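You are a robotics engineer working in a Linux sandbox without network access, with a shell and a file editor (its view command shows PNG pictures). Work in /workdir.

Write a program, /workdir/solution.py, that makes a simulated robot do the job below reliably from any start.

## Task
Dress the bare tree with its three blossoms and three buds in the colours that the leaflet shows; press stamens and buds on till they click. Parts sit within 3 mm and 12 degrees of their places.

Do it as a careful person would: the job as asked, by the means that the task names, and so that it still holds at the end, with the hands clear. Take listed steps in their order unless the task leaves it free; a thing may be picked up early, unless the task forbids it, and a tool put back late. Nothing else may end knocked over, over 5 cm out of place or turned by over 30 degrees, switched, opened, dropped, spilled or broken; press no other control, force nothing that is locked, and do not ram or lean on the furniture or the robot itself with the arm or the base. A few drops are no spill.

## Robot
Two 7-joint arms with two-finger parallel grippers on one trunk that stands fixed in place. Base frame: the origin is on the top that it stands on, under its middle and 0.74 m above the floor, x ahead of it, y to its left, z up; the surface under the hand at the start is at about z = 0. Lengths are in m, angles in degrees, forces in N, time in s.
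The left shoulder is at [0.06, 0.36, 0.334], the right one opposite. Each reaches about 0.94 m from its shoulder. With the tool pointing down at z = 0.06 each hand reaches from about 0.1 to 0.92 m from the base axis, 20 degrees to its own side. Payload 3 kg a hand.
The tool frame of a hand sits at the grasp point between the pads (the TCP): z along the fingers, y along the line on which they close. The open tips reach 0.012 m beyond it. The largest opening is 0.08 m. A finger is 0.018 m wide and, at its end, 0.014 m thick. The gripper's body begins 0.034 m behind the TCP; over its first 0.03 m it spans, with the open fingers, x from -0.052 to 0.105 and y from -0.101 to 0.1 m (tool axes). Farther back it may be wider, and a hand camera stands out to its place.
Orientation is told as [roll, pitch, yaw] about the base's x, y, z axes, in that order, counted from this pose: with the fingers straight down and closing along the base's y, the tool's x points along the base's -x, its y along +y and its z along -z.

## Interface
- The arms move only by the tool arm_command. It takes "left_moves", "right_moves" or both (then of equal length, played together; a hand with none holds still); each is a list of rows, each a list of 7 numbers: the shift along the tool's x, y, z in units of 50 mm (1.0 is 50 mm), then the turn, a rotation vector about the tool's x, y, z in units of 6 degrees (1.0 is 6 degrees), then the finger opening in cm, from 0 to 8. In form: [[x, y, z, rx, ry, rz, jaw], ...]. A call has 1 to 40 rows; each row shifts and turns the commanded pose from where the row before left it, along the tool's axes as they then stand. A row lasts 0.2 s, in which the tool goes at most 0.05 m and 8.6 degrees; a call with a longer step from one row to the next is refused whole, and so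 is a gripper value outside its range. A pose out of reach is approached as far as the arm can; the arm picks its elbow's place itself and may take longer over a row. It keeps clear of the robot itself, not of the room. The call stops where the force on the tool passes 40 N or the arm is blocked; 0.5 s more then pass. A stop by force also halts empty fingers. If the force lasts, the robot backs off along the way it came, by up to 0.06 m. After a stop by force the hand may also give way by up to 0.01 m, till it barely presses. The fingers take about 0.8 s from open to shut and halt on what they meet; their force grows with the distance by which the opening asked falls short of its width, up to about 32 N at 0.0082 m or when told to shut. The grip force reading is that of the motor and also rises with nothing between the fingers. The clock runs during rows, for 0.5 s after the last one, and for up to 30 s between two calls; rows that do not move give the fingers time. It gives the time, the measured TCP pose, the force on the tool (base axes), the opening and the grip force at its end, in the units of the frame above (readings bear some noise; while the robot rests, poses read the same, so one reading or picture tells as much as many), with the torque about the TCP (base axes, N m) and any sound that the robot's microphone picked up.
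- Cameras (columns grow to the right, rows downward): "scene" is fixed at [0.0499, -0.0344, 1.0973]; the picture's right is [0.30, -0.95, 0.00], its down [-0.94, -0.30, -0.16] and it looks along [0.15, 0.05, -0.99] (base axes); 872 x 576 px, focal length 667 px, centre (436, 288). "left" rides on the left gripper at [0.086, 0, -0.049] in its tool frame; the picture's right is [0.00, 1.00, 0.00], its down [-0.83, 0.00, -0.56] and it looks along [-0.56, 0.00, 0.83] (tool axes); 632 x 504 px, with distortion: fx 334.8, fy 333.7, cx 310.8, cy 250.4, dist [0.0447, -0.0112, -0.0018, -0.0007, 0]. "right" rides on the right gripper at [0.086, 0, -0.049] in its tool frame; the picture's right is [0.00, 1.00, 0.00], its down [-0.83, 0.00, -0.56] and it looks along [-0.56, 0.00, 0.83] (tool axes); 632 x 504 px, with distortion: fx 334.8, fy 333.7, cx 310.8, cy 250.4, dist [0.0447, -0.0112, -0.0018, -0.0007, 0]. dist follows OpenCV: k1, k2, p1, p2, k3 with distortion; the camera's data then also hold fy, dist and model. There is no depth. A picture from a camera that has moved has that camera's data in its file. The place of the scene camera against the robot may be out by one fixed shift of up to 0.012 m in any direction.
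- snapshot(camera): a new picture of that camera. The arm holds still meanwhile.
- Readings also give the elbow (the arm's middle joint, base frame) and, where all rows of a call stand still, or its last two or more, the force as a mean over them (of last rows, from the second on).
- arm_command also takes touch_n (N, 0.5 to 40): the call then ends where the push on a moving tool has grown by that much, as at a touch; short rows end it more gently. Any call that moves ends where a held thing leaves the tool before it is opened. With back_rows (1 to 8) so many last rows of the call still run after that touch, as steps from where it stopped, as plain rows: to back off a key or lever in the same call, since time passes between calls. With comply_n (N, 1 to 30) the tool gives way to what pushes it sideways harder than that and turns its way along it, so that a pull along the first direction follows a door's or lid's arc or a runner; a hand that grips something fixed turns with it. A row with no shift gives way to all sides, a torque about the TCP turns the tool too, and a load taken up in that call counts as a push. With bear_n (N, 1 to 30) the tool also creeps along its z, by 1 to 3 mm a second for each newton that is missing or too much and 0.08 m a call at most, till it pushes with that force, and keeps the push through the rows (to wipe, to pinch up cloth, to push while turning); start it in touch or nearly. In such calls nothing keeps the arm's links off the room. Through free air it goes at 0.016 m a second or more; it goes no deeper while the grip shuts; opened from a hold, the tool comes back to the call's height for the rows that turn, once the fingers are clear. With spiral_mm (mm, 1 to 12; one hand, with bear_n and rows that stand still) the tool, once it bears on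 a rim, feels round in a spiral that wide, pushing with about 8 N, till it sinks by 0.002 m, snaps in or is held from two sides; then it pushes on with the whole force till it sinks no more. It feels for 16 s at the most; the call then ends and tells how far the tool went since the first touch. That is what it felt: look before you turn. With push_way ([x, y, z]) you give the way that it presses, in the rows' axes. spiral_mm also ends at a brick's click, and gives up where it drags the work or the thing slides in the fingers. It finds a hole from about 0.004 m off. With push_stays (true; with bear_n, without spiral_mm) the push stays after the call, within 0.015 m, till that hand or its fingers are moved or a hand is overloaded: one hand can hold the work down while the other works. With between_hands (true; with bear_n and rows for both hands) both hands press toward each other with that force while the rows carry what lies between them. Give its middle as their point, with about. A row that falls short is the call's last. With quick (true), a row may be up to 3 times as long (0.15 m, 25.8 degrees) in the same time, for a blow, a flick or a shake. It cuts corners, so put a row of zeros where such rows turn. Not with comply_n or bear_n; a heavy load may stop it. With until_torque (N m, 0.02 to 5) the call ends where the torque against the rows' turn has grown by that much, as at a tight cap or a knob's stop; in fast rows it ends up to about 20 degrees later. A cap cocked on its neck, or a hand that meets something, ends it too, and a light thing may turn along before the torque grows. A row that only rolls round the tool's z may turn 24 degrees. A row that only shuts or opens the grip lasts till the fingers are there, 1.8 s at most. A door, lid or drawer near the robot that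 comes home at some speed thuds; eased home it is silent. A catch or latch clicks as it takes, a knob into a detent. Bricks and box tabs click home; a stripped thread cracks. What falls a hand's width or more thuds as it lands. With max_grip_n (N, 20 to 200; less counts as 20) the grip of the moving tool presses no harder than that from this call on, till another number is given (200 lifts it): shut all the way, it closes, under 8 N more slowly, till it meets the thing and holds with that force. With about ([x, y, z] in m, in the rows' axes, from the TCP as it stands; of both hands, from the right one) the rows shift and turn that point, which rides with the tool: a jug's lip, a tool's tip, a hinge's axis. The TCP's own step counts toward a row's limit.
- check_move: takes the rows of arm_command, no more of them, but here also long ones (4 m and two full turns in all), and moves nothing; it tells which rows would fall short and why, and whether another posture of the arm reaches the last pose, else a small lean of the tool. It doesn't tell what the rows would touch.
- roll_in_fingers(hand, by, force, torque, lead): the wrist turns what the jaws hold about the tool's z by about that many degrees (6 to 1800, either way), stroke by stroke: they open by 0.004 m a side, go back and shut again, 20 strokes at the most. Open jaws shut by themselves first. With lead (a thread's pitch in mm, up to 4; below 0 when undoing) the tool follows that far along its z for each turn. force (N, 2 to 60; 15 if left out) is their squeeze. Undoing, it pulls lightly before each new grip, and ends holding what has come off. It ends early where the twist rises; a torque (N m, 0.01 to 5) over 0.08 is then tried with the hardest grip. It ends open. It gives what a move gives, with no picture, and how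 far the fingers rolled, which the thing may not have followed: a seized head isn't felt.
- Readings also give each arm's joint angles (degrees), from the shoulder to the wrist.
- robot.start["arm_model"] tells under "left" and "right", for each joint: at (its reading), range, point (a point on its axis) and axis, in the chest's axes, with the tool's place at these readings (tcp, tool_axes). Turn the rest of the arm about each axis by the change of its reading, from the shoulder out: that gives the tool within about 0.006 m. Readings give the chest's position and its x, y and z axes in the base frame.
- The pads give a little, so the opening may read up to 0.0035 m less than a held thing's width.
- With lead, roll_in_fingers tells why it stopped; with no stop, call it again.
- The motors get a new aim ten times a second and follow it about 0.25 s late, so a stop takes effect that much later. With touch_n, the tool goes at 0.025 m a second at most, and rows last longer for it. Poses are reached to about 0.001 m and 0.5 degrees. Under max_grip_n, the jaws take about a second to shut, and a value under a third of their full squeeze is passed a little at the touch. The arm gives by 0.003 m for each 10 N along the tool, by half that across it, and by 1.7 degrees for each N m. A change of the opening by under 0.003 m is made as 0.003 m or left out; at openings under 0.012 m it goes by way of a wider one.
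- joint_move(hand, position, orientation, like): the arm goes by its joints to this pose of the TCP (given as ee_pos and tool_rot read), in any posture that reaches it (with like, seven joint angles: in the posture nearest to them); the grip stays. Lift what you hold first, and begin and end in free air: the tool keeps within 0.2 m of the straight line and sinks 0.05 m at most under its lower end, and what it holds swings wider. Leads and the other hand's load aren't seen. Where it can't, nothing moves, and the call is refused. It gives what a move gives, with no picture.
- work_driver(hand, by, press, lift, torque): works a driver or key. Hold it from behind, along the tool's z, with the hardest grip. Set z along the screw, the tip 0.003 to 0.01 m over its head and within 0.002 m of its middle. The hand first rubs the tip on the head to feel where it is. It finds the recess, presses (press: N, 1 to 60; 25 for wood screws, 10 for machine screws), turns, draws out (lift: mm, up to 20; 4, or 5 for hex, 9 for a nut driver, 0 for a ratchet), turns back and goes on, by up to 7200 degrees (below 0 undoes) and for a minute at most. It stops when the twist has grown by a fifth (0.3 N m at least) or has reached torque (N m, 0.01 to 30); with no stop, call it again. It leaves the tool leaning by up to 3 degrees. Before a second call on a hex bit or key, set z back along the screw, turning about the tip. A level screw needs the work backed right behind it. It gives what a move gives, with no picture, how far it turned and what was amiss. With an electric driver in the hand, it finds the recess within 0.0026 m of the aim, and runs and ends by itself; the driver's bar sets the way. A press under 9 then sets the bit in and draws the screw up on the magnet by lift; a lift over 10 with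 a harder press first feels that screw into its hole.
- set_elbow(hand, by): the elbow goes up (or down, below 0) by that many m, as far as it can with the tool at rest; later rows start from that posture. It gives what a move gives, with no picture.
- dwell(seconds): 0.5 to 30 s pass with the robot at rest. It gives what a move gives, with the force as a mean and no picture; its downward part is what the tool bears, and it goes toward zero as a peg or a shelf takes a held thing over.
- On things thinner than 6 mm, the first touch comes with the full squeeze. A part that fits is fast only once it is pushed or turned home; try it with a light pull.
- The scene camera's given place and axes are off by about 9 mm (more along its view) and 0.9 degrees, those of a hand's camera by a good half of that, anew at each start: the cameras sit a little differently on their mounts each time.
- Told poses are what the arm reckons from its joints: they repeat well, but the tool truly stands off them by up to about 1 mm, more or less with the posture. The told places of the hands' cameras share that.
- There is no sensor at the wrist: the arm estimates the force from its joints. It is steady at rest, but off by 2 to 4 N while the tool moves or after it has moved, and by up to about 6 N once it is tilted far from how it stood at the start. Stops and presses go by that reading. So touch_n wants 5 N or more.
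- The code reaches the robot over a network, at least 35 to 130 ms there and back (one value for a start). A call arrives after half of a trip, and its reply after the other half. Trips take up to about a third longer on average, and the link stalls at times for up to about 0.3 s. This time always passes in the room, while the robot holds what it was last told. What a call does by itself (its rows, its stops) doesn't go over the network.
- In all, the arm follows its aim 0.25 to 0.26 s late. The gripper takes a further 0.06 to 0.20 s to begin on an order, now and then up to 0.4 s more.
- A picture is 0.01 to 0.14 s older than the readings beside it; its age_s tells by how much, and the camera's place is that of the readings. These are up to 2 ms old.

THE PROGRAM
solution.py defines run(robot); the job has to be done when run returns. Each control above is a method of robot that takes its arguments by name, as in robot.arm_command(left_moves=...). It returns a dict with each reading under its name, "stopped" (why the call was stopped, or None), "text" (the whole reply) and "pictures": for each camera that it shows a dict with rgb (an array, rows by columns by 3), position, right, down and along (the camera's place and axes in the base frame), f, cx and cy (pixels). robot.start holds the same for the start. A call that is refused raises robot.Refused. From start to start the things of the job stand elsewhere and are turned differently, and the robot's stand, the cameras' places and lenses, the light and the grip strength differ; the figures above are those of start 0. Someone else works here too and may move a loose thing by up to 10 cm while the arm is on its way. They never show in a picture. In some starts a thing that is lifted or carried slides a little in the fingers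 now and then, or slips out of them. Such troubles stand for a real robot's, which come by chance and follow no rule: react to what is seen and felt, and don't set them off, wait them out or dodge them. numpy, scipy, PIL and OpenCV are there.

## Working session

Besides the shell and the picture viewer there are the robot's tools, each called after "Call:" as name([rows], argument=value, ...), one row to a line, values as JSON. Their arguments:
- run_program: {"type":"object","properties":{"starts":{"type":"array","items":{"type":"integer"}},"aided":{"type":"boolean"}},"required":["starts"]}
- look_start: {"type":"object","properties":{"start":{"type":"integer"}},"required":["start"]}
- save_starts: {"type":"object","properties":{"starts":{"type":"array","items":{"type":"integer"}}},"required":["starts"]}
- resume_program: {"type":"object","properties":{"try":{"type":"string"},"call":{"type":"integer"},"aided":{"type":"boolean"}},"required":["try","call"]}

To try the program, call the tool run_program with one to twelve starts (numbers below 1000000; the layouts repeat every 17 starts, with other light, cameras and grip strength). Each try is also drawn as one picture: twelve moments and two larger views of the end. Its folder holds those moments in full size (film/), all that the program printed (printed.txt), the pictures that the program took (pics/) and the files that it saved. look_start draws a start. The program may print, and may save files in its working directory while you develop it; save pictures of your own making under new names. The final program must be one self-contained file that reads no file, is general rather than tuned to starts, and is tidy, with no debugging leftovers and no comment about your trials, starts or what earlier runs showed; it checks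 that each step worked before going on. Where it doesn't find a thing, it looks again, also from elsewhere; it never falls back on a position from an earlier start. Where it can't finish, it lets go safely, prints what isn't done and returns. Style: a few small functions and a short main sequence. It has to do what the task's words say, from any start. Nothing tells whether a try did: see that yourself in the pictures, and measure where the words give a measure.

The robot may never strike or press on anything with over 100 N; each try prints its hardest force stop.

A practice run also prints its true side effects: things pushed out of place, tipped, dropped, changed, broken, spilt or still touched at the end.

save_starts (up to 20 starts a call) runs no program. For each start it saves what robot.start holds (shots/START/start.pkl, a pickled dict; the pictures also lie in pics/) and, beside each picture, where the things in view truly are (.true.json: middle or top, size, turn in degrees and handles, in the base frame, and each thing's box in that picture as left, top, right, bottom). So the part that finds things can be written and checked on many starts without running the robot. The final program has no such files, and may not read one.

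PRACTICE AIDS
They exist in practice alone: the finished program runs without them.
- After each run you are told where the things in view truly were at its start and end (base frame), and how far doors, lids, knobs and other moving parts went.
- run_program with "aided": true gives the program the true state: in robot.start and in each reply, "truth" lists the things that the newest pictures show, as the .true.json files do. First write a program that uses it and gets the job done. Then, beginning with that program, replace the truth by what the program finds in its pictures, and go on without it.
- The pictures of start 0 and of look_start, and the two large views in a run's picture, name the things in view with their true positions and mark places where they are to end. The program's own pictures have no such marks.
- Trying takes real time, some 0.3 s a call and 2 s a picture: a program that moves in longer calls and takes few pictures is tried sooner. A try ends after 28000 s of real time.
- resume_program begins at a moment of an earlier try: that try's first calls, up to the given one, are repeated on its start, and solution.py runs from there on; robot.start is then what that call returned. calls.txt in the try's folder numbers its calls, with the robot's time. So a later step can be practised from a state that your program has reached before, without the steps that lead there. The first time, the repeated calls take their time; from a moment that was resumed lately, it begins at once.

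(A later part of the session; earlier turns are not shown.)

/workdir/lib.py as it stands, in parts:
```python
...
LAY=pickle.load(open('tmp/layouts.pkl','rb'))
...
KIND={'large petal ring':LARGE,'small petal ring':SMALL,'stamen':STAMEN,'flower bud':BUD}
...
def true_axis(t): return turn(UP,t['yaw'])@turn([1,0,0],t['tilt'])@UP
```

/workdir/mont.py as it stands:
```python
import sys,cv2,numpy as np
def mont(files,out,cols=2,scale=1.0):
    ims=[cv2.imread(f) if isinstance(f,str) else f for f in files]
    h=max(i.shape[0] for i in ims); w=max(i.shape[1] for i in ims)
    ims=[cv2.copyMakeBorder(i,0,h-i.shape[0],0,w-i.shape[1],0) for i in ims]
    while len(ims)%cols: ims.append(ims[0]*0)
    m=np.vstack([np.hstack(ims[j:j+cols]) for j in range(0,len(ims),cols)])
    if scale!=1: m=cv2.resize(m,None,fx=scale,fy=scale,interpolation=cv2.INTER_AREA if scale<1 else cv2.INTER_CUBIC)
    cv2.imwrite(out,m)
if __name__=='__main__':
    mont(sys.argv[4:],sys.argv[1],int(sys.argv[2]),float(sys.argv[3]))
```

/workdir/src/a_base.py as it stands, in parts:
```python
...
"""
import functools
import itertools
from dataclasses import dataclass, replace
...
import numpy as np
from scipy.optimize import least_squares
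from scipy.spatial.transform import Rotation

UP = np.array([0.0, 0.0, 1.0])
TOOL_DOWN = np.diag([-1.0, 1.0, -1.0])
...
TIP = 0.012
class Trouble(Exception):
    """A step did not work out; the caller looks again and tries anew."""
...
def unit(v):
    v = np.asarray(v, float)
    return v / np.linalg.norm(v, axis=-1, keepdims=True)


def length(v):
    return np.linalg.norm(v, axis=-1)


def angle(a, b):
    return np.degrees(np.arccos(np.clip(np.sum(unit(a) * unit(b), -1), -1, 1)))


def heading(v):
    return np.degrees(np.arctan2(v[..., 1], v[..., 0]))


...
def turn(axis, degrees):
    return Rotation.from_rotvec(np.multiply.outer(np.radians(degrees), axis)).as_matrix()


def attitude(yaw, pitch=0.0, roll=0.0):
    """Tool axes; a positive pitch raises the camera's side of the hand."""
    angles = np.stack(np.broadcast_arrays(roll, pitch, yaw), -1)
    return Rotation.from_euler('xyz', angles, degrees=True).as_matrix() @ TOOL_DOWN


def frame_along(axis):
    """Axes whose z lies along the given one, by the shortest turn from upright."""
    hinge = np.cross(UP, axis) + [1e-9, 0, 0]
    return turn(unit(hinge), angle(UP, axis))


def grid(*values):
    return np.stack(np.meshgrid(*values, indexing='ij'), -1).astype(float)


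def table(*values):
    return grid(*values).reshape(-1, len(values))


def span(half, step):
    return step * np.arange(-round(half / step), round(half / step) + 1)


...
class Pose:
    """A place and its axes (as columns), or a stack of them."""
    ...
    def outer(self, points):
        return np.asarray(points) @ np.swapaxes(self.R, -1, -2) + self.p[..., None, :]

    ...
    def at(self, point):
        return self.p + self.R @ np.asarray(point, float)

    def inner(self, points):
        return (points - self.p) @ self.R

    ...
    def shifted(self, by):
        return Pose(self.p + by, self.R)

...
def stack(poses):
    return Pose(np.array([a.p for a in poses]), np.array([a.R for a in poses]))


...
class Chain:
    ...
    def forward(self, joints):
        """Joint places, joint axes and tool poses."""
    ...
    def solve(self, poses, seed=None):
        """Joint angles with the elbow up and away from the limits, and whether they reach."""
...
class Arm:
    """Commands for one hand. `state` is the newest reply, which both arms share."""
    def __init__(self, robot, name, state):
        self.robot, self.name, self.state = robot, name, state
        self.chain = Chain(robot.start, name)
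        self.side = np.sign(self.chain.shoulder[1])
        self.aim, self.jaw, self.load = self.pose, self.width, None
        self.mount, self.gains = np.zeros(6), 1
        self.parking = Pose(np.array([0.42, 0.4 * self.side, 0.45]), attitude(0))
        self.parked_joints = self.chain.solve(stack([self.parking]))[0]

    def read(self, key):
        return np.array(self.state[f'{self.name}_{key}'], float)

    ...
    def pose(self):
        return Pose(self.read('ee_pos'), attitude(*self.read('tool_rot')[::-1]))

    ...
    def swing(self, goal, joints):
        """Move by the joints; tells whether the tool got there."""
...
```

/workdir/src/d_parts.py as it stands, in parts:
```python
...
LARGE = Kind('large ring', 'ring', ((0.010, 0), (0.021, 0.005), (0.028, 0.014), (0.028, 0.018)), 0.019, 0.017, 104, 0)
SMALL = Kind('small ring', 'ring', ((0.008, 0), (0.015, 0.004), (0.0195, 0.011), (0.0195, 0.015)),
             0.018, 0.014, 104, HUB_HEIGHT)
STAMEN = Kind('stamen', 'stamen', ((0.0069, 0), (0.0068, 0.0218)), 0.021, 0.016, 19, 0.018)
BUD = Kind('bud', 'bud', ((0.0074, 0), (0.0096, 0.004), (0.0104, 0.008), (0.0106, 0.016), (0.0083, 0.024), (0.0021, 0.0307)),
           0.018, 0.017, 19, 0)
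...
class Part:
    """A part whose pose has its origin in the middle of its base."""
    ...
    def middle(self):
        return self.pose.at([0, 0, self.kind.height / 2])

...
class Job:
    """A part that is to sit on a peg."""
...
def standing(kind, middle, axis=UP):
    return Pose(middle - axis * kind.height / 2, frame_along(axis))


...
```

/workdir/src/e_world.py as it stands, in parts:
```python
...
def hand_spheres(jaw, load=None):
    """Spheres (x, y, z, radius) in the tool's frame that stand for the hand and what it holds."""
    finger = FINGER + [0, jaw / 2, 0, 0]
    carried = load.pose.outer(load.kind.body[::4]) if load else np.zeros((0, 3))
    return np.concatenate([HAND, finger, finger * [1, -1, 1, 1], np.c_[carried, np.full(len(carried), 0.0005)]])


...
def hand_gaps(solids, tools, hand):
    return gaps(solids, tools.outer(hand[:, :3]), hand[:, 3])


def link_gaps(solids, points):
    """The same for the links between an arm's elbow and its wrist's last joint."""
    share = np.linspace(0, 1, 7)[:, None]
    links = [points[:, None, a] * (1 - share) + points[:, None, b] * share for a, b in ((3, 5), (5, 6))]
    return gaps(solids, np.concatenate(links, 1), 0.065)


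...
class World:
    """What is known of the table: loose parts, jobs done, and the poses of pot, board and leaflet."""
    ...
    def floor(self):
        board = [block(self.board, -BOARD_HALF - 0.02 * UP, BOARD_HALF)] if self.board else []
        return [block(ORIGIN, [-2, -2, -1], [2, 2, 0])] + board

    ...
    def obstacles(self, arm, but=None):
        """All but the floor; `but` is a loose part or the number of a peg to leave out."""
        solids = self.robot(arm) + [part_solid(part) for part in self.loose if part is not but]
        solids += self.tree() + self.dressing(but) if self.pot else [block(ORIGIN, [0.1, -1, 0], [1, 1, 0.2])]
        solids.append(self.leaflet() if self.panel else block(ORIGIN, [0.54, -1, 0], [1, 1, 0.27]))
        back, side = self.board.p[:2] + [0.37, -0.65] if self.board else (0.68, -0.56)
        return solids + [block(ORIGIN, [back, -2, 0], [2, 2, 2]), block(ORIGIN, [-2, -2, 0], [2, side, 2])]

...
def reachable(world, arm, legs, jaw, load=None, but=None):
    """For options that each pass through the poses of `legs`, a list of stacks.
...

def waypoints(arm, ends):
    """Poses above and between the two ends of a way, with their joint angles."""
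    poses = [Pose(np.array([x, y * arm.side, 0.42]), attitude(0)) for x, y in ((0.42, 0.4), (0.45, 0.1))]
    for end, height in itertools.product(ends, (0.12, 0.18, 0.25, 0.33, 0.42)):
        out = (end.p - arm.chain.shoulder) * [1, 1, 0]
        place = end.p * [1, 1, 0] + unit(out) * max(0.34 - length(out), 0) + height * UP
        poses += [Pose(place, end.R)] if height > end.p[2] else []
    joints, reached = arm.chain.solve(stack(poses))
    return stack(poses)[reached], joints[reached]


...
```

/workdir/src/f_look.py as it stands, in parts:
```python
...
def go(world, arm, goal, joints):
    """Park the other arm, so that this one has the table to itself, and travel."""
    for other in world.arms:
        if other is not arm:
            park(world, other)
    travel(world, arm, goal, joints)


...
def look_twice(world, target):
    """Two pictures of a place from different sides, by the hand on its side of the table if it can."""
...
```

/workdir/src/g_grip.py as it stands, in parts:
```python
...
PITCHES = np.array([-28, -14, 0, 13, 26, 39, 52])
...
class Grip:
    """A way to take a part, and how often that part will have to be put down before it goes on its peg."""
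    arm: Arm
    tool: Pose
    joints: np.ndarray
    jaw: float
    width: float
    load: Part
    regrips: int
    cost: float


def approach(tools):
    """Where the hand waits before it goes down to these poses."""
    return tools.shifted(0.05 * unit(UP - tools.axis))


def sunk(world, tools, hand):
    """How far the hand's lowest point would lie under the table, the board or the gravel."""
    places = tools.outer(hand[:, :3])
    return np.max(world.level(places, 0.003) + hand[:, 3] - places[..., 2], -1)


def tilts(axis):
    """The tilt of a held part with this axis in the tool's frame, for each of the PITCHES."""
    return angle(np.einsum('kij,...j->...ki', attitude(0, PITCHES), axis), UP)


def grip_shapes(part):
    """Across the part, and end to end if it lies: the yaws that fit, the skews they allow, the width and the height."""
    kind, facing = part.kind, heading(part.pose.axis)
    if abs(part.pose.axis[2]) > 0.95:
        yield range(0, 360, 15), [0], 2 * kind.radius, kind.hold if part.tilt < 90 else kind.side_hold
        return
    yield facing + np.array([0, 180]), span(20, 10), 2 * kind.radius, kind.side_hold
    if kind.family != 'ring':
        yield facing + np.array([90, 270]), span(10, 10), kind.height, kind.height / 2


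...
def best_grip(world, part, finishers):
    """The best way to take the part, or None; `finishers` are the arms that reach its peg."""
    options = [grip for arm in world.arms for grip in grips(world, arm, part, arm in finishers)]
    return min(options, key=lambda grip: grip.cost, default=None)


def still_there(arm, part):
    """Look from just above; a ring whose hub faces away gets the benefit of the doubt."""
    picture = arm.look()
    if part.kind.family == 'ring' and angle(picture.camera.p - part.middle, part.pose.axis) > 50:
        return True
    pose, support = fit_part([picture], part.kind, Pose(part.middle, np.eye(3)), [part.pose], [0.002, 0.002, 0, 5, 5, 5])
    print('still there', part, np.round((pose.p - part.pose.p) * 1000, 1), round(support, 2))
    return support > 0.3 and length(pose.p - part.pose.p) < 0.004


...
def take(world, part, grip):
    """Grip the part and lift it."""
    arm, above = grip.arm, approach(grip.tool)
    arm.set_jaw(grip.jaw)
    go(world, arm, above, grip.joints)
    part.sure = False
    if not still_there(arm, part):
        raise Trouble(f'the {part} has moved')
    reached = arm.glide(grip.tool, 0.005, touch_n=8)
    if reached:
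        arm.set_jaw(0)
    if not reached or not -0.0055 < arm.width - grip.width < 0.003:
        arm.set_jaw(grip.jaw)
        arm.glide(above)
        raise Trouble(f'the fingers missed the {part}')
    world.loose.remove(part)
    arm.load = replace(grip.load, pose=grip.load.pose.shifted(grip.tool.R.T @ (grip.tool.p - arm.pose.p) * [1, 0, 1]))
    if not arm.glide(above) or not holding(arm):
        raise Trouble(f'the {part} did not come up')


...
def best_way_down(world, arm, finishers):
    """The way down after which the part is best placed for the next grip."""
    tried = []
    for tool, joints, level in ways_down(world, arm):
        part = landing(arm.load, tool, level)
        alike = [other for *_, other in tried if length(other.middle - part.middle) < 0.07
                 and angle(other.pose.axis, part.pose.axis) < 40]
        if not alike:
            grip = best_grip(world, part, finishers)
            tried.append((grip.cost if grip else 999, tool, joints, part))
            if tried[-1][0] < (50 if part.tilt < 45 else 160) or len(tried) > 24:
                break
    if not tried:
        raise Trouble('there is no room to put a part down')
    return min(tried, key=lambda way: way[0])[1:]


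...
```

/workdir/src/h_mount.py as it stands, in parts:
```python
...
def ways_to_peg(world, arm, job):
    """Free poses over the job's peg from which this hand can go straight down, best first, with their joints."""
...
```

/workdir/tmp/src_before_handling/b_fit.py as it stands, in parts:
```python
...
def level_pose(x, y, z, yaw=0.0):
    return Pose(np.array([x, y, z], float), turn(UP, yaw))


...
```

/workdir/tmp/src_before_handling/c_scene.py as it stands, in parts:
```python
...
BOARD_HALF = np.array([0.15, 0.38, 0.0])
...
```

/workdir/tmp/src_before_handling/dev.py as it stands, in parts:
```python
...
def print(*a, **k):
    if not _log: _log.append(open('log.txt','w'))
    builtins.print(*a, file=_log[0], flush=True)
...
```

```bash
cd /workdir && cat > plan_test.py <<'E'
from lib import *
import sys,time
class Fake:
    class Refused(Exception): pass
    def __init__(s,n):
        s.start=pickle.load(open(f'shots/{n%17}/start.pkl','rb')); s.moves=0
    def joint_move(s,hand,position,orientation,like):
        s.moves+=1
        return {'stopped':None,hand+'_ee_pos':position,hand+'_tool_rot':orientation,hand+'_joint angles':like}
def layout(s,seed=0):
    r=Fake(s); st=dict(r.start); w=World([Arm(r,n,st) for n in('left','right')]); T=LAY[s]
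    b=np.array([t for t in T if 'board' in t['name']][0]['centre']); lf=np.array([t for t in T if 'leaflet' in t['name']][0]['centre'])
    lf0=np.array([t for t in LAY[0] if 'leaflet' in t['name']][0]['centre'])
    w.board=level_pose(*b[:2],0.009); w.pot=level_pose(b[0]-0.03,b[1],0.046); w.panel=Pose(W[17]['panel'][0]-lf0+lf,np.eye(3))
    rng=np.random.default_rng(seed+s)
    for t in T:
        if t['name'] in KIND:
            k=KIND[t['name']]; ax=true_axis(t)
            if k.family=='ring' and t['tilt']>5:
                off=np.array(t['centre'])-b; e=abs(off[:2])-BOARD_HALF[:2]; i=e.argmax(); d=np.zeros(3); d[i]=np.sign(off[i]); ax=UP*np.cos(np.radians(t['tilt']))+d*np.sin(np.radians(t['tilt']))
            elif t['tilt']==90 and seed: ax=turn(UP,rng.uniform(0,360))@ax
            w.loose.append(Part(k,'x',standing(k,np.array(t['centre']),ax),True))
    for a in w.arms: a.swing(a.parking,a.parked_joints[0])
    return r,w
if __name__=='__main__':
  for s in map(int,sys.argv[2:]):
    r,w=layout(s,int(sys.argv[1])); t0=time.time(); out=[]
    for job in [Job(p,k,'x') for k in(LARGE,SMALL,STAMEN) for p in range(3)]+[Job(p,BUD,'x') for p in(3,4,5)]:
        fin=[a for a in w.arms if ways_to_peg(w,a,job)]
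        part=[p for p in w.loose if p.kind is job.kind][0]; line=f"{job.kind.name[:2]}{job.peg}[{''.join(a.name[0] for a in fin)}]"
        try:
            for it in range(5):
                for a in w.arms: a.snap=lambda:None; a.look=lambda:None; a.jaw=0.04; a.state[a.name+'_width']=0.04
                look_twice(w,part.middle)
                g=best_grip(w,part,fin)
                if not g: line+=f' NOGRIP{part.middle}'; w.loose.remove(part); break
                a=g.arm; line+=f' {a.name[0]}{g.cost:.0f}'
                a.jaw=g.jaw; go(w,a,approach(g.tool),g.joints); w.loose.remove(part); a.load=g.load; a.jaw=0; a.state[a.name+'_width']=g.width
                if g.regrips==0:
                    go(w,a,*ways_to_peg(w,a,job)[0]); a.load=None; break
                tool,j,part=best_way_down(w,a,fin); go(w,a,approach(tool),j); a.load=None; w.loose.append(part)
        except Trouble as e:
            line+=f' TROUBLE {e} {part.middle}'
            if part in w.loose: w.loose.remove(part)
            for a in w.arms: a.load=None
        w.done.append(job); out.append(line)
    print(s,f'{time.time()-t0:.0f}s',r.moves,' | '.join(out),flush=True)
E
export OMP_NUM_THREADS=1 OPENBLAS_NUM_THREADS=1; (timeout 560 python plan_test.py 0 0 1 2 3 4 5 6 7 8 > tmp/p1.txt 2>&1 &  timeout 560 python plan_test.py 0 9 10 11 12 13 14 15 16 > tmp/p2.txt 2>&1; wait); cat tmp/p1.txt tmp/p2.txt
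```

```text
0 11s 71 la0[lr] r106 l3 | la1[lr] l51 | la2[l] l4 | sm0[lr] r118 r4 | sm1[lr] r111 r4 | sm2[l] l19 | st0[lr] TROUBLE the right arm finds no free way [ 0.123 -0.262  0.007] | st1[lr] l255 TROUBLE the left arm finds no free way [ 0.3556 -0.4075  0.0159] | st2[l] TROUBLE the left arm finds no free way [ 0.525 -0.151  0.007] | bu3[lr] TROUBLE the left arm finds no free way [ 0.529 -0.405  0.011] | bu4[lr] TROUBLE the left arm finds no free way [ 0.495 -0.285  0.019] | bu5[r] TROUBLE the left arm finds no free way [ 0.28  -0.31   0.019]
1 9s 41 la0[lr] r4 | la1[lr] l3 | la2[lr] l118 r6 | sm0[lr] l3 | sm1[lr] l111 r5 TROUBLE the right arm finds no free way [0.32   0.34   0.0165] | sm2[lr] l170 TROUBLE the left arm finds no free way [0.32   0.26   0.0165] | st0[lr] TROUBLE the left arm finds no free way [ 0.218 -0.08   0.016] | st1[lr] TROUBLE the left arm finds no free way [0.439 0.141 0.016] | st2[lr] TROUBLE the left arm finds no free way [ 0.489 -0.004  0.016] | bu3[lr] TROUBLE the left arm finds no free way [ 0.227 -0.181  0.02 ] | bu4[lr] TROUBLE the left arm finds no free way [ 0.206 -0.035  0.02 ] | bu5[lr] TROUBLE the left arm finds no free way [ 0.172 -0.285  0.011]
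2 28s 149 la0[r] r102 | la1[lr] l189 l4 | la2[lr] r226 TROUBLE the right arm finds no free way [0.17  0.223 0.009] | sm0[r] l118 r28 TROUBLE the right arm finds no free way [0.28   0.31   0.0165] | sm1[lr] l111 r6 TROUBLE the right arm finds no free way [0.32   0.39   0.0165] | sm2[lr] l125 l5 | st0[r] r313 r145 r3 | st1[lr] r121 r4 | st2[lr] r252 l122 r3 | bu3[lr] r241 r121 l4 | bu4[lr] l283 r120 r4 | bu5[lr] r250 l129 l4
3 15s 90 la0[lr] l194 l3 | la1[lr] l111 l3 | la2[lr] TROUBLE the left arm finds no free way [0.192 0.185 0.014] | sm0[lr] r49 | sm1[lr] l7 | sm2[lr] l3 | st0[lr] l306 TROUBLE the left arm finds no free way [ 0.341 -0.354  0.016] | st1[lr] r250 r122 r4 | st2[lr] r331 l120 l4 | bu3[lr] l120 TROUBLE the left arm finds no free way [ 0.4418 -0.4211  0.0154] | bu4[lr] TROUBLE the left arm finds no free way [ 0.308 -0.202  0.02 ] | bu5[lr] TROUBLE the left arm finds no free way [ 0.474 -0.236  0.02 ]
4 19s 115 la0[r] r5 | la1[lr] l108 l3 | la2[lr] l268 l4 | sm0[r] NOGRIP[0.19  0.207 0.011] | sm1[lr] l108 l4 | sm2[lr] l118 r5 | st0[r] l228 l123 r4 | st1[lr] l254 r119 l5 | st2[lr] NOGRIP[0.224 0.011 0.016] | bu3[lr] NOGRIP[ 0.52  -0.053  0.01 ] | bu4[lr] r123 l5 | bu5[lr] TROUBLE the right arm finds no free way [ 0.172 -0.204  0.011]
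5 26s 125 la0[lr] l3 | la1[lr] l110 r5 | la2[lr] l5 | sm0[lr] l116 r9 | sm1[lr] l114 r4 | sm2[lr] l4 | st0[lr] r122 l7 | st1[lr] r125 r3 | st2[lr] r253 r141 TROUBLE the right arm finds no free way [ 0.4    -0.356   0.0199] | bu3[lr] l376 r138 r3 | bu4[lr] r263 r124 TROUBLE the right arm finds no free way [ 0.4    -0.3516  0.0196] | bu5[lr] r247 r121 l5 TROUBLE the left arm finds no free way [ 0.32   -0.3475  0.0244]
6 14s 58 la0[r] l107 r6 | la1[lr] l142 l3 | la2[lr] TROUBLE the left arm finds no free way [0.096 0.231 0.009] | sm0[r] l103 r4 | sm1[lr] l109 l3 | sm2[lr] r5 TROUBLE the right arm finds no free way [0.367 0.364 0.017] | st0[r] r331 l132 TROUBLE the left arm finds no free way [ 0.4863 -0.37    0.0109] | st1[lr] TROUBLE the left arm finds no free way [ 0.446 -0.055  0.016] | st2[lr] TROUBLE the left arm finds no free way [ 0.288 -0.305  0.016] | bu3[lr] TROUBLE the left arm finds no free way [ 0.21  -0.299  0.019] | bu4[lr] TROUBLE the left arm finds no free way [ 0.379 -0.16   0.019] | bu5[lr] TROUBLE the left arm finds no free way [ 0.525 -0.224  0.011]
7 24s 130 la0[lr] l3 | la1[lr] l4 | la2[l] r158 l3 | sm0[lr] r5 | sm1[lr] l118 l4 | sm2[l] l116 l4 | st0[lr] r233 r125 r3 | st1[lr] NOGRIP[ 0.133 -0.146  0.007] | st2[l] NOGRIP[ 0.17  -0.144  0.016] | bu3[lr] r206 r3 | bu4[lr] r246 r158 l5 TROUBLE the left arm finds no free way [ 0.3579 -0.35    0.0244] | bu5[lr] l352 r121 r4
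8 21s 122 la0[r] l110 r7 TROUBLE the right arm finds no free way [0.32  0.39  0.018] | la1[lr] r69 | la2[lr] l4 | sm0[r] l117 r26 | sm1[lr] l150 l5 | sm2[lr] l3 | st0[r] r126 r23 | st1[lr] r171 TROUBLE the right arm finds no free way [ 0.201 -0.143  0.016] | st2[lr] r252 r140 r3 | bu3[lr] r264 r4 | bu4[lr] r120 r3 | bu5[lr] r130 r4
9 15s 89 la0[lr] l17 | la1[lr] l3 | la2[lr] l113 r5 | sm0[lr] NOGRIP[0.201 0.358 0.012] | sm1[lr] TROUBLE the left arm finds no free way [0.188 0.278 0.01 ] | sm2[lr] l3 | st0[lr] r312 l161 TROUBLE the left arm finds no free way [ 0.4426 -0.2656  0.0159] | st1[lr] NOGRIP[ 0.498 -0.014  0.016] | st2[lr] l381 TROUBLE the left arm finds no free way [0.3225 0.2456 0.0159] | bu3[lr] r144 l7 | bu4[lr] l125 TROUBLE the left arm finds no free way [ 0.415 -0.384  0.019] | bu5[lr] l268 TROUBLE the left arm finds no free way [ 0.4383 -0.35    0.0196]
10 18s 106 la0[lr] l3 | la1[lr] l96 | la2[lr] r4 | sm0[lr] TROUBLE the left arm finds no free way [0.059 0.226 0.008] | sm1[lr] l175 l3 | sm2[lr] r5 TROUBLE the right arm finds no free way [0.323 0.34  0.017] | st0[lr] r317 r140 r3 | st1[lr] l408 l120 l4 | st2[lr] r305 r122 r4 | bu3[lr] r120 l5 TROUBLE the left arm finds no free way [ 0.36   -0.3479  0.0244] | bu4[lr] r378 TROUBLE the right arm finds no free way [ 0.145 -0.219  0.011] | bu5[lr] r406 TROUBLE the right arm finds no free way [ 0.22  -0.152  0.02 ]
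11 14s 94 la0[lr] r22 | la1[lr] r111 TROUBLE the right arm finds no free way [0.287 0.398 0.009] | la2[lr] TROUBLE the left arm finds no free way [0.036 0.197 0.009] | sm0[lr] l117 r4 | sm1[lr] r5 TROUBLE the right arm finds no free way [0.378 0.34  0.017] | sm2[lr] r4 | st0[lr] l121 TROUBLE the left arm finds no free way [ 0.271 -0.395  0.016] | st1[lr] NOGRIP[ 0.429 -0.116  0.016] | st2[lr] r146 l5 TROUBLE the left arm finds no free way [ 0.3149 -0.3471  0.0199] | bu3[lr] r183 l6 | bu4[lr] r123 r4 | bu5[lr] r220 r124 r3
Traceback (most recent call last):
  File "/workdir/plan_test.py", line 27, in <module>
    r,w=layout(s,int(sys.argv[1])); t0=time.time(); out=[]
        ~~~~~~^^^^^^^^^^^^^^^^^^^^
  File "/workdir/plan_test.py", line 12, in layout
    b=np.array([t for t in T if 'board' in t['name']][0]['centre']); lf=np.array([t for t in T if 'leaflet' in t['name']][0]['centre'])
               ~~~~~~~~~~~~~~~~~~~~~~~~~~~~~~~~~~~~~~^^^
IndexError: list index out of range
```

```bash
cd /workdir && python - <<'E'
def sub(f,a,b):
    s=open(f).read(); assert s.count(a)==1,(f,a,s.count(a)); open(f,'w').write(s.replace(a,b))
sub('src/a_base.py',"np.array([0.42, 0.4 * self.side, 0.45])","np.array([0.4, 0.4 * self.side, 0.62])")
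sub('plan_test.py',"lf=np.array([t for t in T if 'leaflet' in t['name']][0]['centre'])","lf=b+[0.28,0,0.128]")
E
python - <<'E'
import pickle,numpy as np
L=pickle.load(open('/workdir/tmp/layouts.pkl','rb'))
for s in range(17):
    print(s,[(t['name'][:7],t['centre']) for t in L[s] if 'board' in t['name'] or 'leaflet' in t['name']], len(L[s]))
E
cat > t.py <<'E'
from plan_test import *
def why(s,xy,keep=('stamen','bud')):
    r,w=layout(s); part=min(w.loose,key=lambda p:length(p.middle[:2]-xy))
    w.loose=[p for p in w.loose if p is part or p.kind.family in keep]
    print('layout',s,part,part.middle,part.pose.axis)
    for arm in w.arms:
      for yaws,skews,width,height in grip_shapes(part):
        yaw, skew, pitch = table(yaws, [0], PITCHES).T
        jaw, contact = width + 0.014, np.tile(part.pose.at(height * UP), (len(yaw), 1))
        tools = Pose(contact, attitude(yaw + skew, pitch))
        lift = np.maximum(sunk(w, tools, np.vstack([hand_spheres(jaw), hand_spheres(width)])) + 0.0015, 0)
        tools = tools.shifted(lift[:, None] * UP)
        obs=w.obstacles(arm,part)
        G=np.array([np.minimum(hand_gaps([o],tools,hand_spheres(jaw)),hand_gaps([o],approach(tools),hand_spheres(jaw))) for o in obs])
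        q,ok=arm.chain.solve(tools); Lk=np.array([link_gaps([o],arm.chain.forward(q)[0]) for o in obs])
        for k in range(len(yaw)):
            if G[:,k].min()>-0.008: print(f'  {arm.name} yaw {yaw[k]:.0f} p {pitch[k]:.0f} lift {lift[k]*1000:.0f} hand {G[:,k].min()*1000:.0f} {obs[G[:,k].argmin()].pose.p} ik {ok[k]} link {Lk[:,k].min()*1000:.0f} {obs[Lk[:,k].argmin()].pose.p}')
why(4,[0.19,0.207]); why(9,[0.201,0.358])
E
python t.py
```

```text
0 [('blossom', [0.63, -0.13, 0.133]), ('grey pr', [0.35, -0.13, 0.005])] 15
1 [('blossom', [0.63, 0.02, 0.133]), ('grey pr', [0.35, 0.02, 0.005])] 15
2 [('blossom', [0.625, 0.054, 0.133]), ('grey pr', [0.35, 0.07, 0.005])] 15
3 [('blossom', [0.63, 0.02, 0.133]), ('grey pr', [0.35, 0.02, 0.005])] 15
4 [('blossom', [0.63, 0.07, 0.133]), ('grey pr', [0.35, 0.07, 0.005])] 15
5 [('blossom', [0.632, 0.017, 0.133]), ('grey pr', [0.35, -0.03, 0.005])] 15
6 [('blossom', [0.63, 0.07, 0.133]), ('grey pr', [0.35, 0.07, 0.005])] 15
7 [('blossom', [0.577, -0.041, 0.133]), ('grey pr', [0.3, -0.03, 0.005])] 15
8 [('blossom', [0.63, 0.07, 0.133]), ('grey pr', [0.35, 0.07, 0.005])] 15
9 [('blossom', [0.631, -0.052, 0.133]), ('grey pr', [0.35, -0.03, 0.005])] 15
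10 [('blossom', [0.624, 0.004, 0.133]), ('grey pr', [0.35, -0.03, 0.005])] 15
11 [('blossom', [0.62, 0.003, 0.133]), ('grey pr', [0.35, -0.03, 0.005])] 15
12 [('blossom', [0.625, -0.05, 0.133])] 13
13 [('blossom', [0.58, 0.02, 0.133])] 13
14 [('blossom', [0.615, 0.093, 0.133])] 13
15 [('blossom', [0.623, 0.078, 0.133]), ('grey pr', [0.35, 0.07, 0.005])] 15
16 [('blossom', [0.63, -0.03, 0.133]), ('grey pr', [0.35, -0.03, 0.005])] 15
layout 4 x small ring [0.19  0.207 0.011] [-0.5878 -0.      0.809 ]
  left yaw -180 p 13 lift 4 hand -6 [0.0601 0.36   0.26  ] ik True link 14 [0.0601 0.36   0.26  ]
  left yaw 0 p -14 lift 4 hand -7 [0.0601 0.36   0.26  ] ik False link -13 [0.298 0.162 0.096]
  left yaw 0 p 0 lift 0 hand 11 [0.0601 0.36   0.26  ] ik False link -26 [0.284  0.074  0.1415]
  left yaw 0 p 13 lift 0 hand 10 [0.298 0.162 0.096] ik False link -4 [0.298 0.162 0.096]
  left yaw 0 p 26 lift 0 hand -7 [0.298 0.162 0.096] ik True link -15 [0.298 0.162 0.096]
layout 9 x small ring [0.201 0.358 0.012] [0.     0.6561 0.7547]
```

```bash
cd /workdir && python - <<'E'
import cv2
im=cv2.imread('runs/012_start43/film.png'); print(im.shape)
cv2.imwrite('tmp/m.png',cv2.resize(im,None,fx=0.6,fy=0.6,interpolation=cv2.INTER_AREA))
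E
```

```text
(1000, 1280, 3)
```

View /workdir/tmp/m.png

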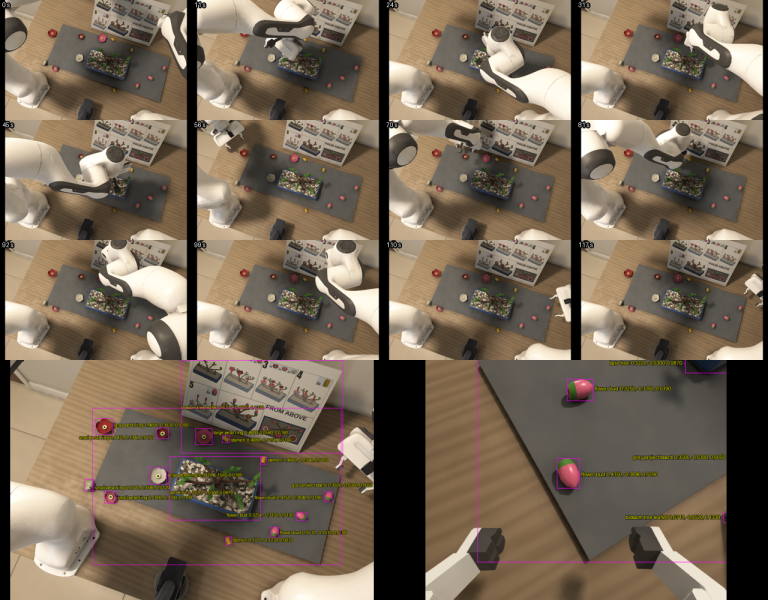

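```bash
cd /workdir && python - <<'E'
def sub(f,a,b):
    s=open(f).read(); assert s.count(a)==1,(f,a,s.count(a)); open(f,'w').write(s.replace(a,b))
def between(f,a,b,new):
    s=open(f).read(); i=s.index(a); k=s.index(b,i) if b else len(s); open(f,'w').write(s[:i]+new+s[k:])
sub('src/a_base.py',"import functools\n","")
sub('src/a_base.py',"from scipy.optimize import least_squares\n","from scipy.optimize import least_squares\nfrom scipy.sparse.csgraph import dijkstra\n")
between('src/a_base.py','def frame_along','def grid','''def turn_onto(old, new):
    """The shortest turn from one direction to another."""
    return turn(unit(np.cross(old, new) + [1e-9, 0, 0]), angle(old, new))


def frame_along(axis):
    return turn_onto(UP, axis)


''')
between('src/e_world.py','def waypoints',None,'''def waypoints(world, arm, ends):
    """Free poses above and between the two ends of a way, with their joint angles."""
    poses = [Pose(np.array([x, y * arm.side, 0.42]), attitude(0)) for x, y in ((0.42, 0.4), (0.45, 0.1))]
    for end, height in itertools.product(ends, (0.12, 0.18, 0.25, 0.33, 0.42)):
        out = (end.p - arm.chain.shoulder) * [1, 1, 0]
        place = end.p * [1, 1, 0] + unit(out) * max(0.34 - length(out), 0) + height * UP
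        poses += [Pose(place, end.R)] if height > end.p[2] else []
        poses += [end.shifted(shift) for shift in world.chance.uniform([-0.1, -0.1, 0], [0.1, 0.1, 0.2], (4, 3))]
    room, joints = reachable(world, arm, [stack(poses)], max(arm.jaw, arm.width), arm.load)
    return stack(poses)[room > 0.012], joints[room > 0.012]


def shortest_route(costs, clear):
    """The cheapest chain of clear steps from the last node but one to the last, or None."""
    checked = set()
    while True:
        route, onward = [len(costs) - 2], dijkstra(costs, indices=len(costs) - 1, return_predecessors=True)[1]
        while onward[route[-1]] >= 0:
            route.append(onward[route[-1]])
        fresh = [step for step in zip(route, route[1:]) if step not in checked]
        if not fresh:
            return route[1:]
        for a, b in fresh:
            checked.add((a, b))
            if not clear(a, b):
                costs[a, b] = costs[b, a] = np.inf


def travel(world, arm, goal, joints):
    """Take the hand to a pose by the shortest way through waypoints that touches nothing."""
    solids, hand = world.obstacles(arm) + world.floor(), hand_spheres(max(arm.jaw, arm.width), arm.load)
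    poses, angles = waypoints(world, arm, [arm.pose, goal])
    angles = np.vstack([angles, arm.joints, joints])

    def clear(a, b):
        path = np.linspace(angles[a], angles[b], 8 + int(abs(angles[a] - angles[b]).sum() / 4))
        points, _, tools = arm.chain.forward(path)
        room = np.minimum(hand_gaps(solids, tools, hand), link_gaps(solids, points))
        near_end = [room[k] - 0.002 + 0.1 * length(tools.p - tools.p[k]) for k in (0, -1)]
        return (room >= np.minimum(np.min(near_end, 0), 0.012)).all()

    route = shortest_route(length(angles[:, None] - angles) + 10, clear)
    if not route:
        raise Trouble(f'the {arm.name} arm finds no free way')
    if not all(arm.swing(goal if k == route[-1] else poses[k], angles[k]) for k in route):
        raise Trouble(f'the {arm.name} arm stopped on its way')


''')
sub('src/e_world.py',"from the last node but one to the last, or None.","from the last node but one to the last; empty if there is none.")
between('src/g_grip.py','def grip_shapes','def still_there','''def ways_across(part):
    """Tool axes for gripping the part, and how far the closing line is from square to its axis."""
    angles = table(range(0, 360, 10), PITCHES, span(16, 8))
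    R = attitude(angles[:, 0] + heading(part.pose.axis), *angles[:, 1:].T)
    return R, abs(angle(R[..., 1], part.pose.axis) - 90), *abs(angles[:, 1:].T)


def grips(world, arm, part, can_finish, square, limit):
    """This arm's ways to take the part at a cost under the limit, squarely across or else askew just to shift it."""
    kind, (R, skew, pitch, roll) = part.kind, ways_across(part)
    height = kind.height / 2 if not square else kind.hold if part.tilt < 15 else kind.side_hold
    widths = 2 * kind.radius, 2 * kind.radius if square else np.hypot(2 * kind.profile[0][0], kind.height)
    jaw, contact = widths[1] + (0.014 if square else 0.009), part.pose.at(height * UP)
    axes = unit(part.pose.axis @ R * np.where(skew[:, None] < 55, [1, 0, 1], 1))
    lean = tilts(axes).min(-1)
    regrips = np.where(can_finish & (part.tilt < 5) & (pitch + roll == 0), 0, 1 + ((lean > kind.steady) | (not square)))
    cost = (100 * regrips + 0.3 * pitch + 2 * roll + (skew if square else 100 - skew / 2) + 0.5 * np.minimum(lean, 60)
            + 50 * length(contact - arm.chain.shoulder) + world.chance.uniform(0, 8, len(R)))
    chosen = np.flatnonzero(((skew < 25) == square) & (cost < limit))
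    tools = Pose(np.tile(contact, (len(chosen), 1)), R[chosen])
    lift = np.maximum(sunk(world, tools, np.vstack([hand_spheres(jaw), hand_spheres(widths[0])])) + 0.0015, 0)
    tools = tools.shifted(lift[:, None] * UP)
    bite = bite_of(tools, part, contact)
    room, joints = reachable(world, arm, [approach(tools), tools], jaw, but=part)
    cost = cost[chosen] + 10000 * np.maximum(0.012 - room, 0) + 30000 * np.maximum(0.005 - bite, 0)
    for k in np.flatnonzero((room > 0) & (bite > -0.001) & (cost < limit)):
        axis, tool = axes[chosen[k]], tools[k]
        held = Pose(tool.inner(contact) * [1, 0, 1] - height * axis, frame_along(axis))
        yield Grip(arm, tool, joints[k], jaw, widths, replace(part, pose=held), regrips[chosen[k]], cost[k])


def bite_of(tools, part, contact):
    """How far the fingertips reach below the two places where the pads will meet the part."""
    across = unit(np.cross(part.pose.axis, np.cross(tools.R[..., 1], part.pose.axis)) + 1e-9)
    tips = tools.outer([[-0.009, 0, TIP], [0.009, 0, TIP]])[..., 2].min(-1)
    return min(contact[2], part.pose.at(0.9 * part.kind.height * UP)[2] + (part.tilt > 15)) - tips \\
        - part.kind.radius * abs(across - tools.R[..., 1])[:, 2]


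def best_grip(world, part, finishers, limit=np.inf):
    """The best way to take the part, or None; `finishers` are the arms that reach its peg."""
    lying = part.kind.family != 'ring' and 45 < part.tilt < 135
    options = [grip for arm in world.arms for square in [True] + [False] * int(lying)
               for grip in grips(world, arm, part, arm in finishers, square, limit)]
    return min(options, key=lambda grip: grip.cost, default=None)


''')
sub('src/g_grip.py',"    width: float\n","    widths: tuple\n")
sub('src/g_grip.py',"not -0.0055 < arm.width - grip.width < 0.003","not grip.widths[0] - 0.0055 < arm.width < grip.widths[1] + 0.003")
sub('src/g_grip.py',"""            grip = best_grip(world, part, finishers)
            tried.append((grip.cost if grip else 999, tool, joints, part))
            if tried[-1][0] < (50 if part.tilt < 45 else 160) or len(tried) > 24:
""","""            wanted = 50 if part.tilt < 45 else 165
            grip = best_grip(world, part, finishers, wanted + 100)
            tried.append((grip.cost if grip else np.inf, tool, joints, part))
            if tried[-1][0] < wanted or len(tried) > 24:
""")
sub('src/g_grip.py',"return min(contact[2], part.pose.at(0.9 * part.kind.height * UP)[2] + (part.tilt > 15)) - tips \\\n        - part.kind.radius * abs(across - tools.R[..., 1])[:, 2]","return contact[2] - tips - part.kind.radius * abs(across - tools.R[..., 1])[:, 2]")
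sub('plan_test.py',"g.width\n","g.widths[0]\n")
sub('plan_test.py',"""b=np.array([t for t in T if 'board' in t['name']][0]['centre']); lf=b+[0.28,0,0.128]""","""lf=np.array([t for t in T if 'leaflet' in t['name']][0]['centre']); b=np.array(([t['centre'] for t in T if 'board' in t['name']]+[{12:[.35,-.03,0],13:[.3,.02,0],14:[.35,.07,0]}.get(s)])[0])""")
E
export OMP_NUM_THREADS=1 OPENBLAS_NUM_THREADS=1; (timeout 570 python plan_test.py 0 0 1 2 3 4 5 6 7 8 > tmp/p1.txt 2>&1 &  timeout 570 python plan_test.py 0 9 10 11 12 13 14 15 16 > tmp/p2.txt 2>&1; wait); cat tmp/p1.txt tmp/p2.txt
```

```text
0 51s 125 la0[lr] l129 l23 | la1[lr] l78 | la2[l] l27 | sm0[lr] l136 l24 | sm1[lr] l126 r30 | sm2[l] l45 | st0[lr] TROUBLE the right arm finds no free way [ 0.123 -0.262  0.007] | st1[lr] r280 r138 r23 | st2[l] NOGRIP[ 0.525 -0.151  0.007] | bu3[lr] r284 r160 r30 | bu4[lr] r271 r152 r23 | bu5[lr] r331 r155 r24
1 62s 150 la0[lr] r37 | la1[lr] l28 | la2[lr] l132 r39 | sm0[lr] l26 | sm1[lr] l128 r41 | sm2[lr] l145 r39 | st0[lr] l530 r146 l38 | st1[lr] l161 l23 | st2[lr] r408 l153 l23 | bu3[lr] r262 l37 | bu4[lr] r320 r141 r23 | bu5[lr] r545 l39
2 73s 166 la0[r] r128 | la1[lr] l186 l23 | la2[lr] l227 r39 | sm0[r] l133 r40 | sm1[lr] l129 l23 | sm2[lr] l149 l32 | st0[r] r324 r155 r25 | st1[lr] r144 r25 | st2[lr] r274 r141 r25 | bu3[lr] r271 l153 l38 | bu4[lr] r323 r141 l37 | bu5[lr] r270 r155 l35
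3 49s 124 la0[lr] l134 | la1[lr] l126 l26 | la2[lr] l225 TROUBLE the left arm finds no free way [0.3994 0.461  0.009 ] | sm0[lr] TROUBLE the left arm finds no free way [0.266 0.275 0.017] | sm1[lr] l32 | sm2[lr] l23 | st0[lr] r291 r28 | st1[lr] r278 r148 r27 | st2[lr] l380 r159 r40 | bu3[lr] r146 l39 | bu4[lr] r226 l37 | bu5[lr] l154 r25
4 63s 139 la0[r] r41 | la1[lr] l132 l24 | la2[lr] l272 l23 | sm0[r] l401 r40 | sm1[lr] l131 l23 | sm2[lr] l137 r39 | st0[r] r260 l154 r23 | st1[lr] r289 r141 l33 | st2[lr] l560 TROUBLE the left arm finds no free way [0.224 0.011 0.016] | bu3[lr] NOGRIP[ 0.52  -0.053  0.01 ] | bu4[lr] r146 l37 | bu5[lr] r322 r144 l35
5 66s 147 la0[lr] l23 | la1[lr] l128 r37 | la2[lr] l32 | sm0[lr] l130 r36 | sm1[lr] l134 l23 | sm2[lr] l23 | st0[lr] r139 l39 | st1[lr] r142 r25 | st2[lr] r294 r143 r25 | bu3[lr] r404 l159 r23 | bu4[lr] r276 r141 r23 | bu5[lr] r265 r137 l41
6 65s 152 la0[r] l126 r39 | la1[lr] l157 l23 | la2[lr] TROUBLE the left arm finds no free way [0.096 0.231 0.009] | sm0[r] l127 r40 | sm1[lr] l130 l26 | sm2[lr] r43 | st0[r] r357 r158 r32 | st1[lr] r388 r143 r25 | st2[lr] r268 l157 r27 | bu3[lr] r141 l36 | bu4[lr] r155 r25 | bu5[lr] r296 r154 r30
7 57s 128 la0[lr] l25 | la1[lr] l24 | la2[l] r134 l23 | sm0[lr] r39 | sm1[lr] l133 l23 | sm2[l] l131 l23 | st0[lr] r260 r148 r31 | st1[lr] NOGRIP[ 0.133 -0.146  0.007] | st2[l] r554 TROUBLE the right arm finds no free way [ 0.17  -0.144  0.016] | bu3[lr] r222 l41 | bu4[lr] r264 r139 r23 | bu5[lr] l368 r148 r23
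8 59s 133 la0[r] l130 r44 | la1[lr] r99 | la2[lr] l24 | sm0[r] l133 r39 | sm1[lr] l179 l30 | sm2[lr] l24 | st0[r] r142 r24 | st1[lr] r163 l34 | st2[lr] r277 r146 l36 | bu3[lr] r262 r32 | bu4[lr] r139 r26 | bu5[lr] r151 r25
9 62s 153 la0[lr] l49 | la1[lr] l24 | la2[lr] l129 l23 | sm0[lr] l340 r39 | sm1[lr] l175 r34 | sm2[lr] l26 | st0[lr] r336 r150 r30 | st1[lr] r399 l140 l24 | st2[lr] l330 l150 l25 | bu3[lr] r161 l38 | bu4[lr] l162 l42 | bu5[lr] r282 r140 r23
10 59s 130 la0[lr] l25 | la1[lr] l123 | la2[lr] r30 | sm0[lr] TROUBLE the left arm finds no free way [0.059 0.226 0.008] | sm1[lr] r183 l24 | sm2[lr] r41 | st0[lr] r317 r149 r30 | st1[lr] l329 l149 l24 | st2[lr] r323 r145 r27 | bu3[lr] r141 r25 | bu4[lr] r393 r135 l42 | bu5[lr] r346 TROUBLE the right arm finds no free way [ 0.22  -0.152  0.02 ]
11 52s 127 la0[lr] r47 | la1[lr] l128 l26 | la2[lr] TROUBLE the left arm finds no free way [0.036 0.197 0.009] | sm0[lr] l141 r35 | sm1[lr] r41 | sm2[lr] l27 | st0[lr] r147 l42 | st1[lr] r606 r138 l41 | st2[lr] r160 l39 | bu3[lr] r210 l38 | bu4[lr] r143 r23 | bu5[lr] r245 r145 r30
12 49s 114 la0[lr] l26 | la1[lr] l23 | la2[lr] r35 | sm0[lr] TROUBLE the left arm finds no free way [0.09  0.163 0.008] | sm1[lr] l166 l24 | sm2[lr] l131 r38 | st0[lr] r253 r24 | st1[lr] l622 r150 r24 | st2[lr] r324 l39 | bu3[lr] r162 l42 | bu4[lr] r332 TROUBLE the right arm finds no free way [ 0.246 -0.199  0.02 ] | bu5[lr] r147 r25
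13 50s 130 la0[r] r36 | la1[lr] l24 | la2[lr] TROUBLE the left arm finds no free way [0.109 0.222 0.009] | sm0[r] l133 r37 | sm1[lr] l222 TROUBLE the left arm finds no free way [0.14 0.13 0.01] | sm2[lr] l23 | st0[r] r285 r152 r27 | st1[lr] l176 r29 | st2[lr] r210 r25 | bu3[lr] r137 l36 | bu4[lr] l181 l40 | bu5[lr] r250 l35
14 68s 148 la0[r] r39 | la1[lr] l24 | la2[lr] l388 r40 | sm0[r] l135 r41 | sm1[lr] l296 r43 | sm2[lr] l27 | st0[r] l295 l161 r32 | st1[lr] r137 l32 | st2[lr] r193 r25 | bu3[lr] r238 r24 | bu4[lr] r140 r24 | bu5[lr] r342 r148 l37
15 52s 131 la0[r] r39 | la1[lr] l124 | la2[lr] l23 | sm0[r] l126 r42 | sm1[lr] l28 | sm2[lr] r97 | st0[r] r224 r28 | st1[lr] r135 l38 | st2[lr] r150 r24 | bu3[lr] r158 r31 | bu4[lr] r264 r143 l38 | bu5[lr] l420 l159 r24
16 55s 136 la0[lr] r34 | la1[lr] l28 | la2[lr] l31 | sm0[lr] l133 r34 | sm1[lr] l129 l24 | sm2[lr] l76 | st0[lr] r144 r24 | st1[lr] r385 r137 r26 | st2[lr] l450 l144 l23 | bu3[lr] r337 r144 r24 | bu4[lr] r194 r27 | bu5[lr] r151 l38
```

```bash
cd /workdir && cat > t.py <<'E'
from plan_test import *
import lib
G=lib.__dict__
def probe(s,xy):
    r,w=layout(s); part=min(w.loose,key=lambda p:length(p.middle[:2]-xy))
    print('layout',s,part,part.middle)
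    orig=G['travel']
    def tv(world,arm,goal,joints):
        try: orig(world,arm,goal,joints)
        except Trouble as e:
            obs=world.obstacles(arm)+world.floor(); hand=hand_spheres(max(arm.jaw,arm.width),arm.load)
            for nm,q,told in(('from',arm.joints,arm.pose),('to',joints,goal)):
                pts,_,t=arm.chain.forward(q[None])
                H=np.array([hand_gaps([o],t,hand)[0] for o in obs]); L=np.array([link_gaps([o],pts)[0] for o in obs])
                print('  ',arm.name,nm,told.p,np.round(Rotation.from_matrix(told.R@TOOL_DOWN).as_euler('xyz',degrees=True)),np.round(q),f'hand {H.min()*1000:.0f}',obs[H.argmin()].pose.p,f'link {L.min()*1000:.0f}',obs[L.argmin()].pose.p)
            raise
    G['travel']=tv
    try:
        for a in w.arms: a.look=lambda:None; a.jaw=0.04; a.state[a.name+'_width']=0.04
        look_twice(w,part.middle); print('   looked')
        g=best_grip(w,part,w.arms)
        if g: g.arm.jaw=g.jaw; go(w,g.arm,approach(g.tool),g.joints); print('   ok',g.cost)
        else: print('   nogrip')
    except Trouble as e: print('   ',e)
    G['travel']=orig
for s,xy in((0,[0.123,-0.262]),(6,[0.096,0.231]),(10,[0.059,0.226]),(11,[0.036,0.197]),(12,[0.09,0.163]),(13,[0.109,0.222]),(4,[0.224,0.011]),(7,[0.17,-0.144]),(10,[0.22,-0.152])): probe(s,xy)
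E
OMP_NUM_THREADS=1 python t.py
```

```text
layout 0 x stamen [ 0.123 -0.262  0.007]
   looked
   nogrip
layout 6 x large ring [0.096 0.231 0.009]
   left from [0.128  0.1756 0.0752] [  0.  50. -60.] [ 66.   9.   0. 158.   5.  63.   2.] hand 17 [0.298 0.162 0.096] link 27 [0.284 0.074 0.11 ]
   left to [-0.0597  0.231   0.1853] [  0.  65. 180.] [152.  -6.   5. 160. -20.  90. -10.] hand 30 [0.   0.   0.07] link 30 [0.   0.   0.07]
    the left arm finds no free way
layout 10 x small ring [0.059 0.226 0.008]
   left from [0.1144 0.194  0.0742] [ -0.  50. -30.] [ 54.   6.   1. 165.  22.  58.   5.] hand 30 [0.   0.   0.07] link 23 [0.0599 0.36   0.26  ]
   left to [-0.0967  0.226   0.1843] [  0.  65. 180.] [152.  -1.   7. 153. -19.  91. -10.] hand 30 [0.   0.   0.07] link 30 [0.   0.   0.07]
    the left arm finds no free way
layout 11 x large ring [0.036 0.197 0.009]
   left from [0.1456 0.197  0.108 ] [ 0. 65.  0.] [ 31.   8.   1. 161.  31.  74.   6.] hand 23 [0.06 0.36 0.26] link 30 [0.   0.   0.07]
   left to [-0.0443  0.197   0.133 ] [  0.  50. 180.] [146.  -8.  -0. 167. -28.  68. -13.] hand 30 [0.   0.   0.07] link 13 [0.06 0.36 0.26]
    the left arm finds no free way
layout 12 x small ring [0.09  0.163 0.008]
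   left from [0.1539 0.163  0.0742] [ 0. 50.  0.] [ 41.   7.   2. 163.  38.  58.   8.] hand 29 [0.298 0.062 0.096] link 29 [0.298 0.062 0.096]
   left to [-0.0657  0.163   0.1843] [  0.  65. 180.] [148.  -1.  -0. 153. -29.  89. -14.] hand 30 [0.   0.   0.07] link 30 [0.   0.   0.07]
    the left arm finds no free way
layout 13 x large ring [0.109 0.222 0.009]
   left from [0.1491 0.1525 0.133 ] [  0.  50. -60.] [ 64.   2.   0. 154.   3.  75.   2.] hand 13 [0.248  0.112  0.1275] link 16 [0.248  0.112  0.1275]
   left to [-0.0467  0.222   0.1853] [  0.  65. 180.] [152.  -8.   3. 161. -23.  89. -11.] hand 30 [0.   0.   0.07] link 30 [0.   0.   0.07]
    the left arm finds no free way
layout 4 x stamen [0.224 0.011 0.016]
   looked
   ok 291.8071999810762
layout 7 x stamen [ 0.17  -0.144  0.016]
   looked
   nogrip
layout 10 x bud [ 0.22  -0.152  0.02 ]
   looked
   right from [ 0.2595 -0.2203  0.0674] [ -0.  65. -60.] [ -3.  16.   4. 161.  59.  65.   3.] hand 23 [ 0.36  -0.138  0.118] link 30 [0.   0.   0.07]
   right to [ 0.2144 -0.1528  0.0769] [ -8. -14.  47.] [  29.   -2.   11.  170. -114.    7.  108.] hand 27 [ 0.0599 -0.36    0.26  ] link 6 [ 0.0599 -0.36    0.26  ]
    the right arm finds no free way
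```

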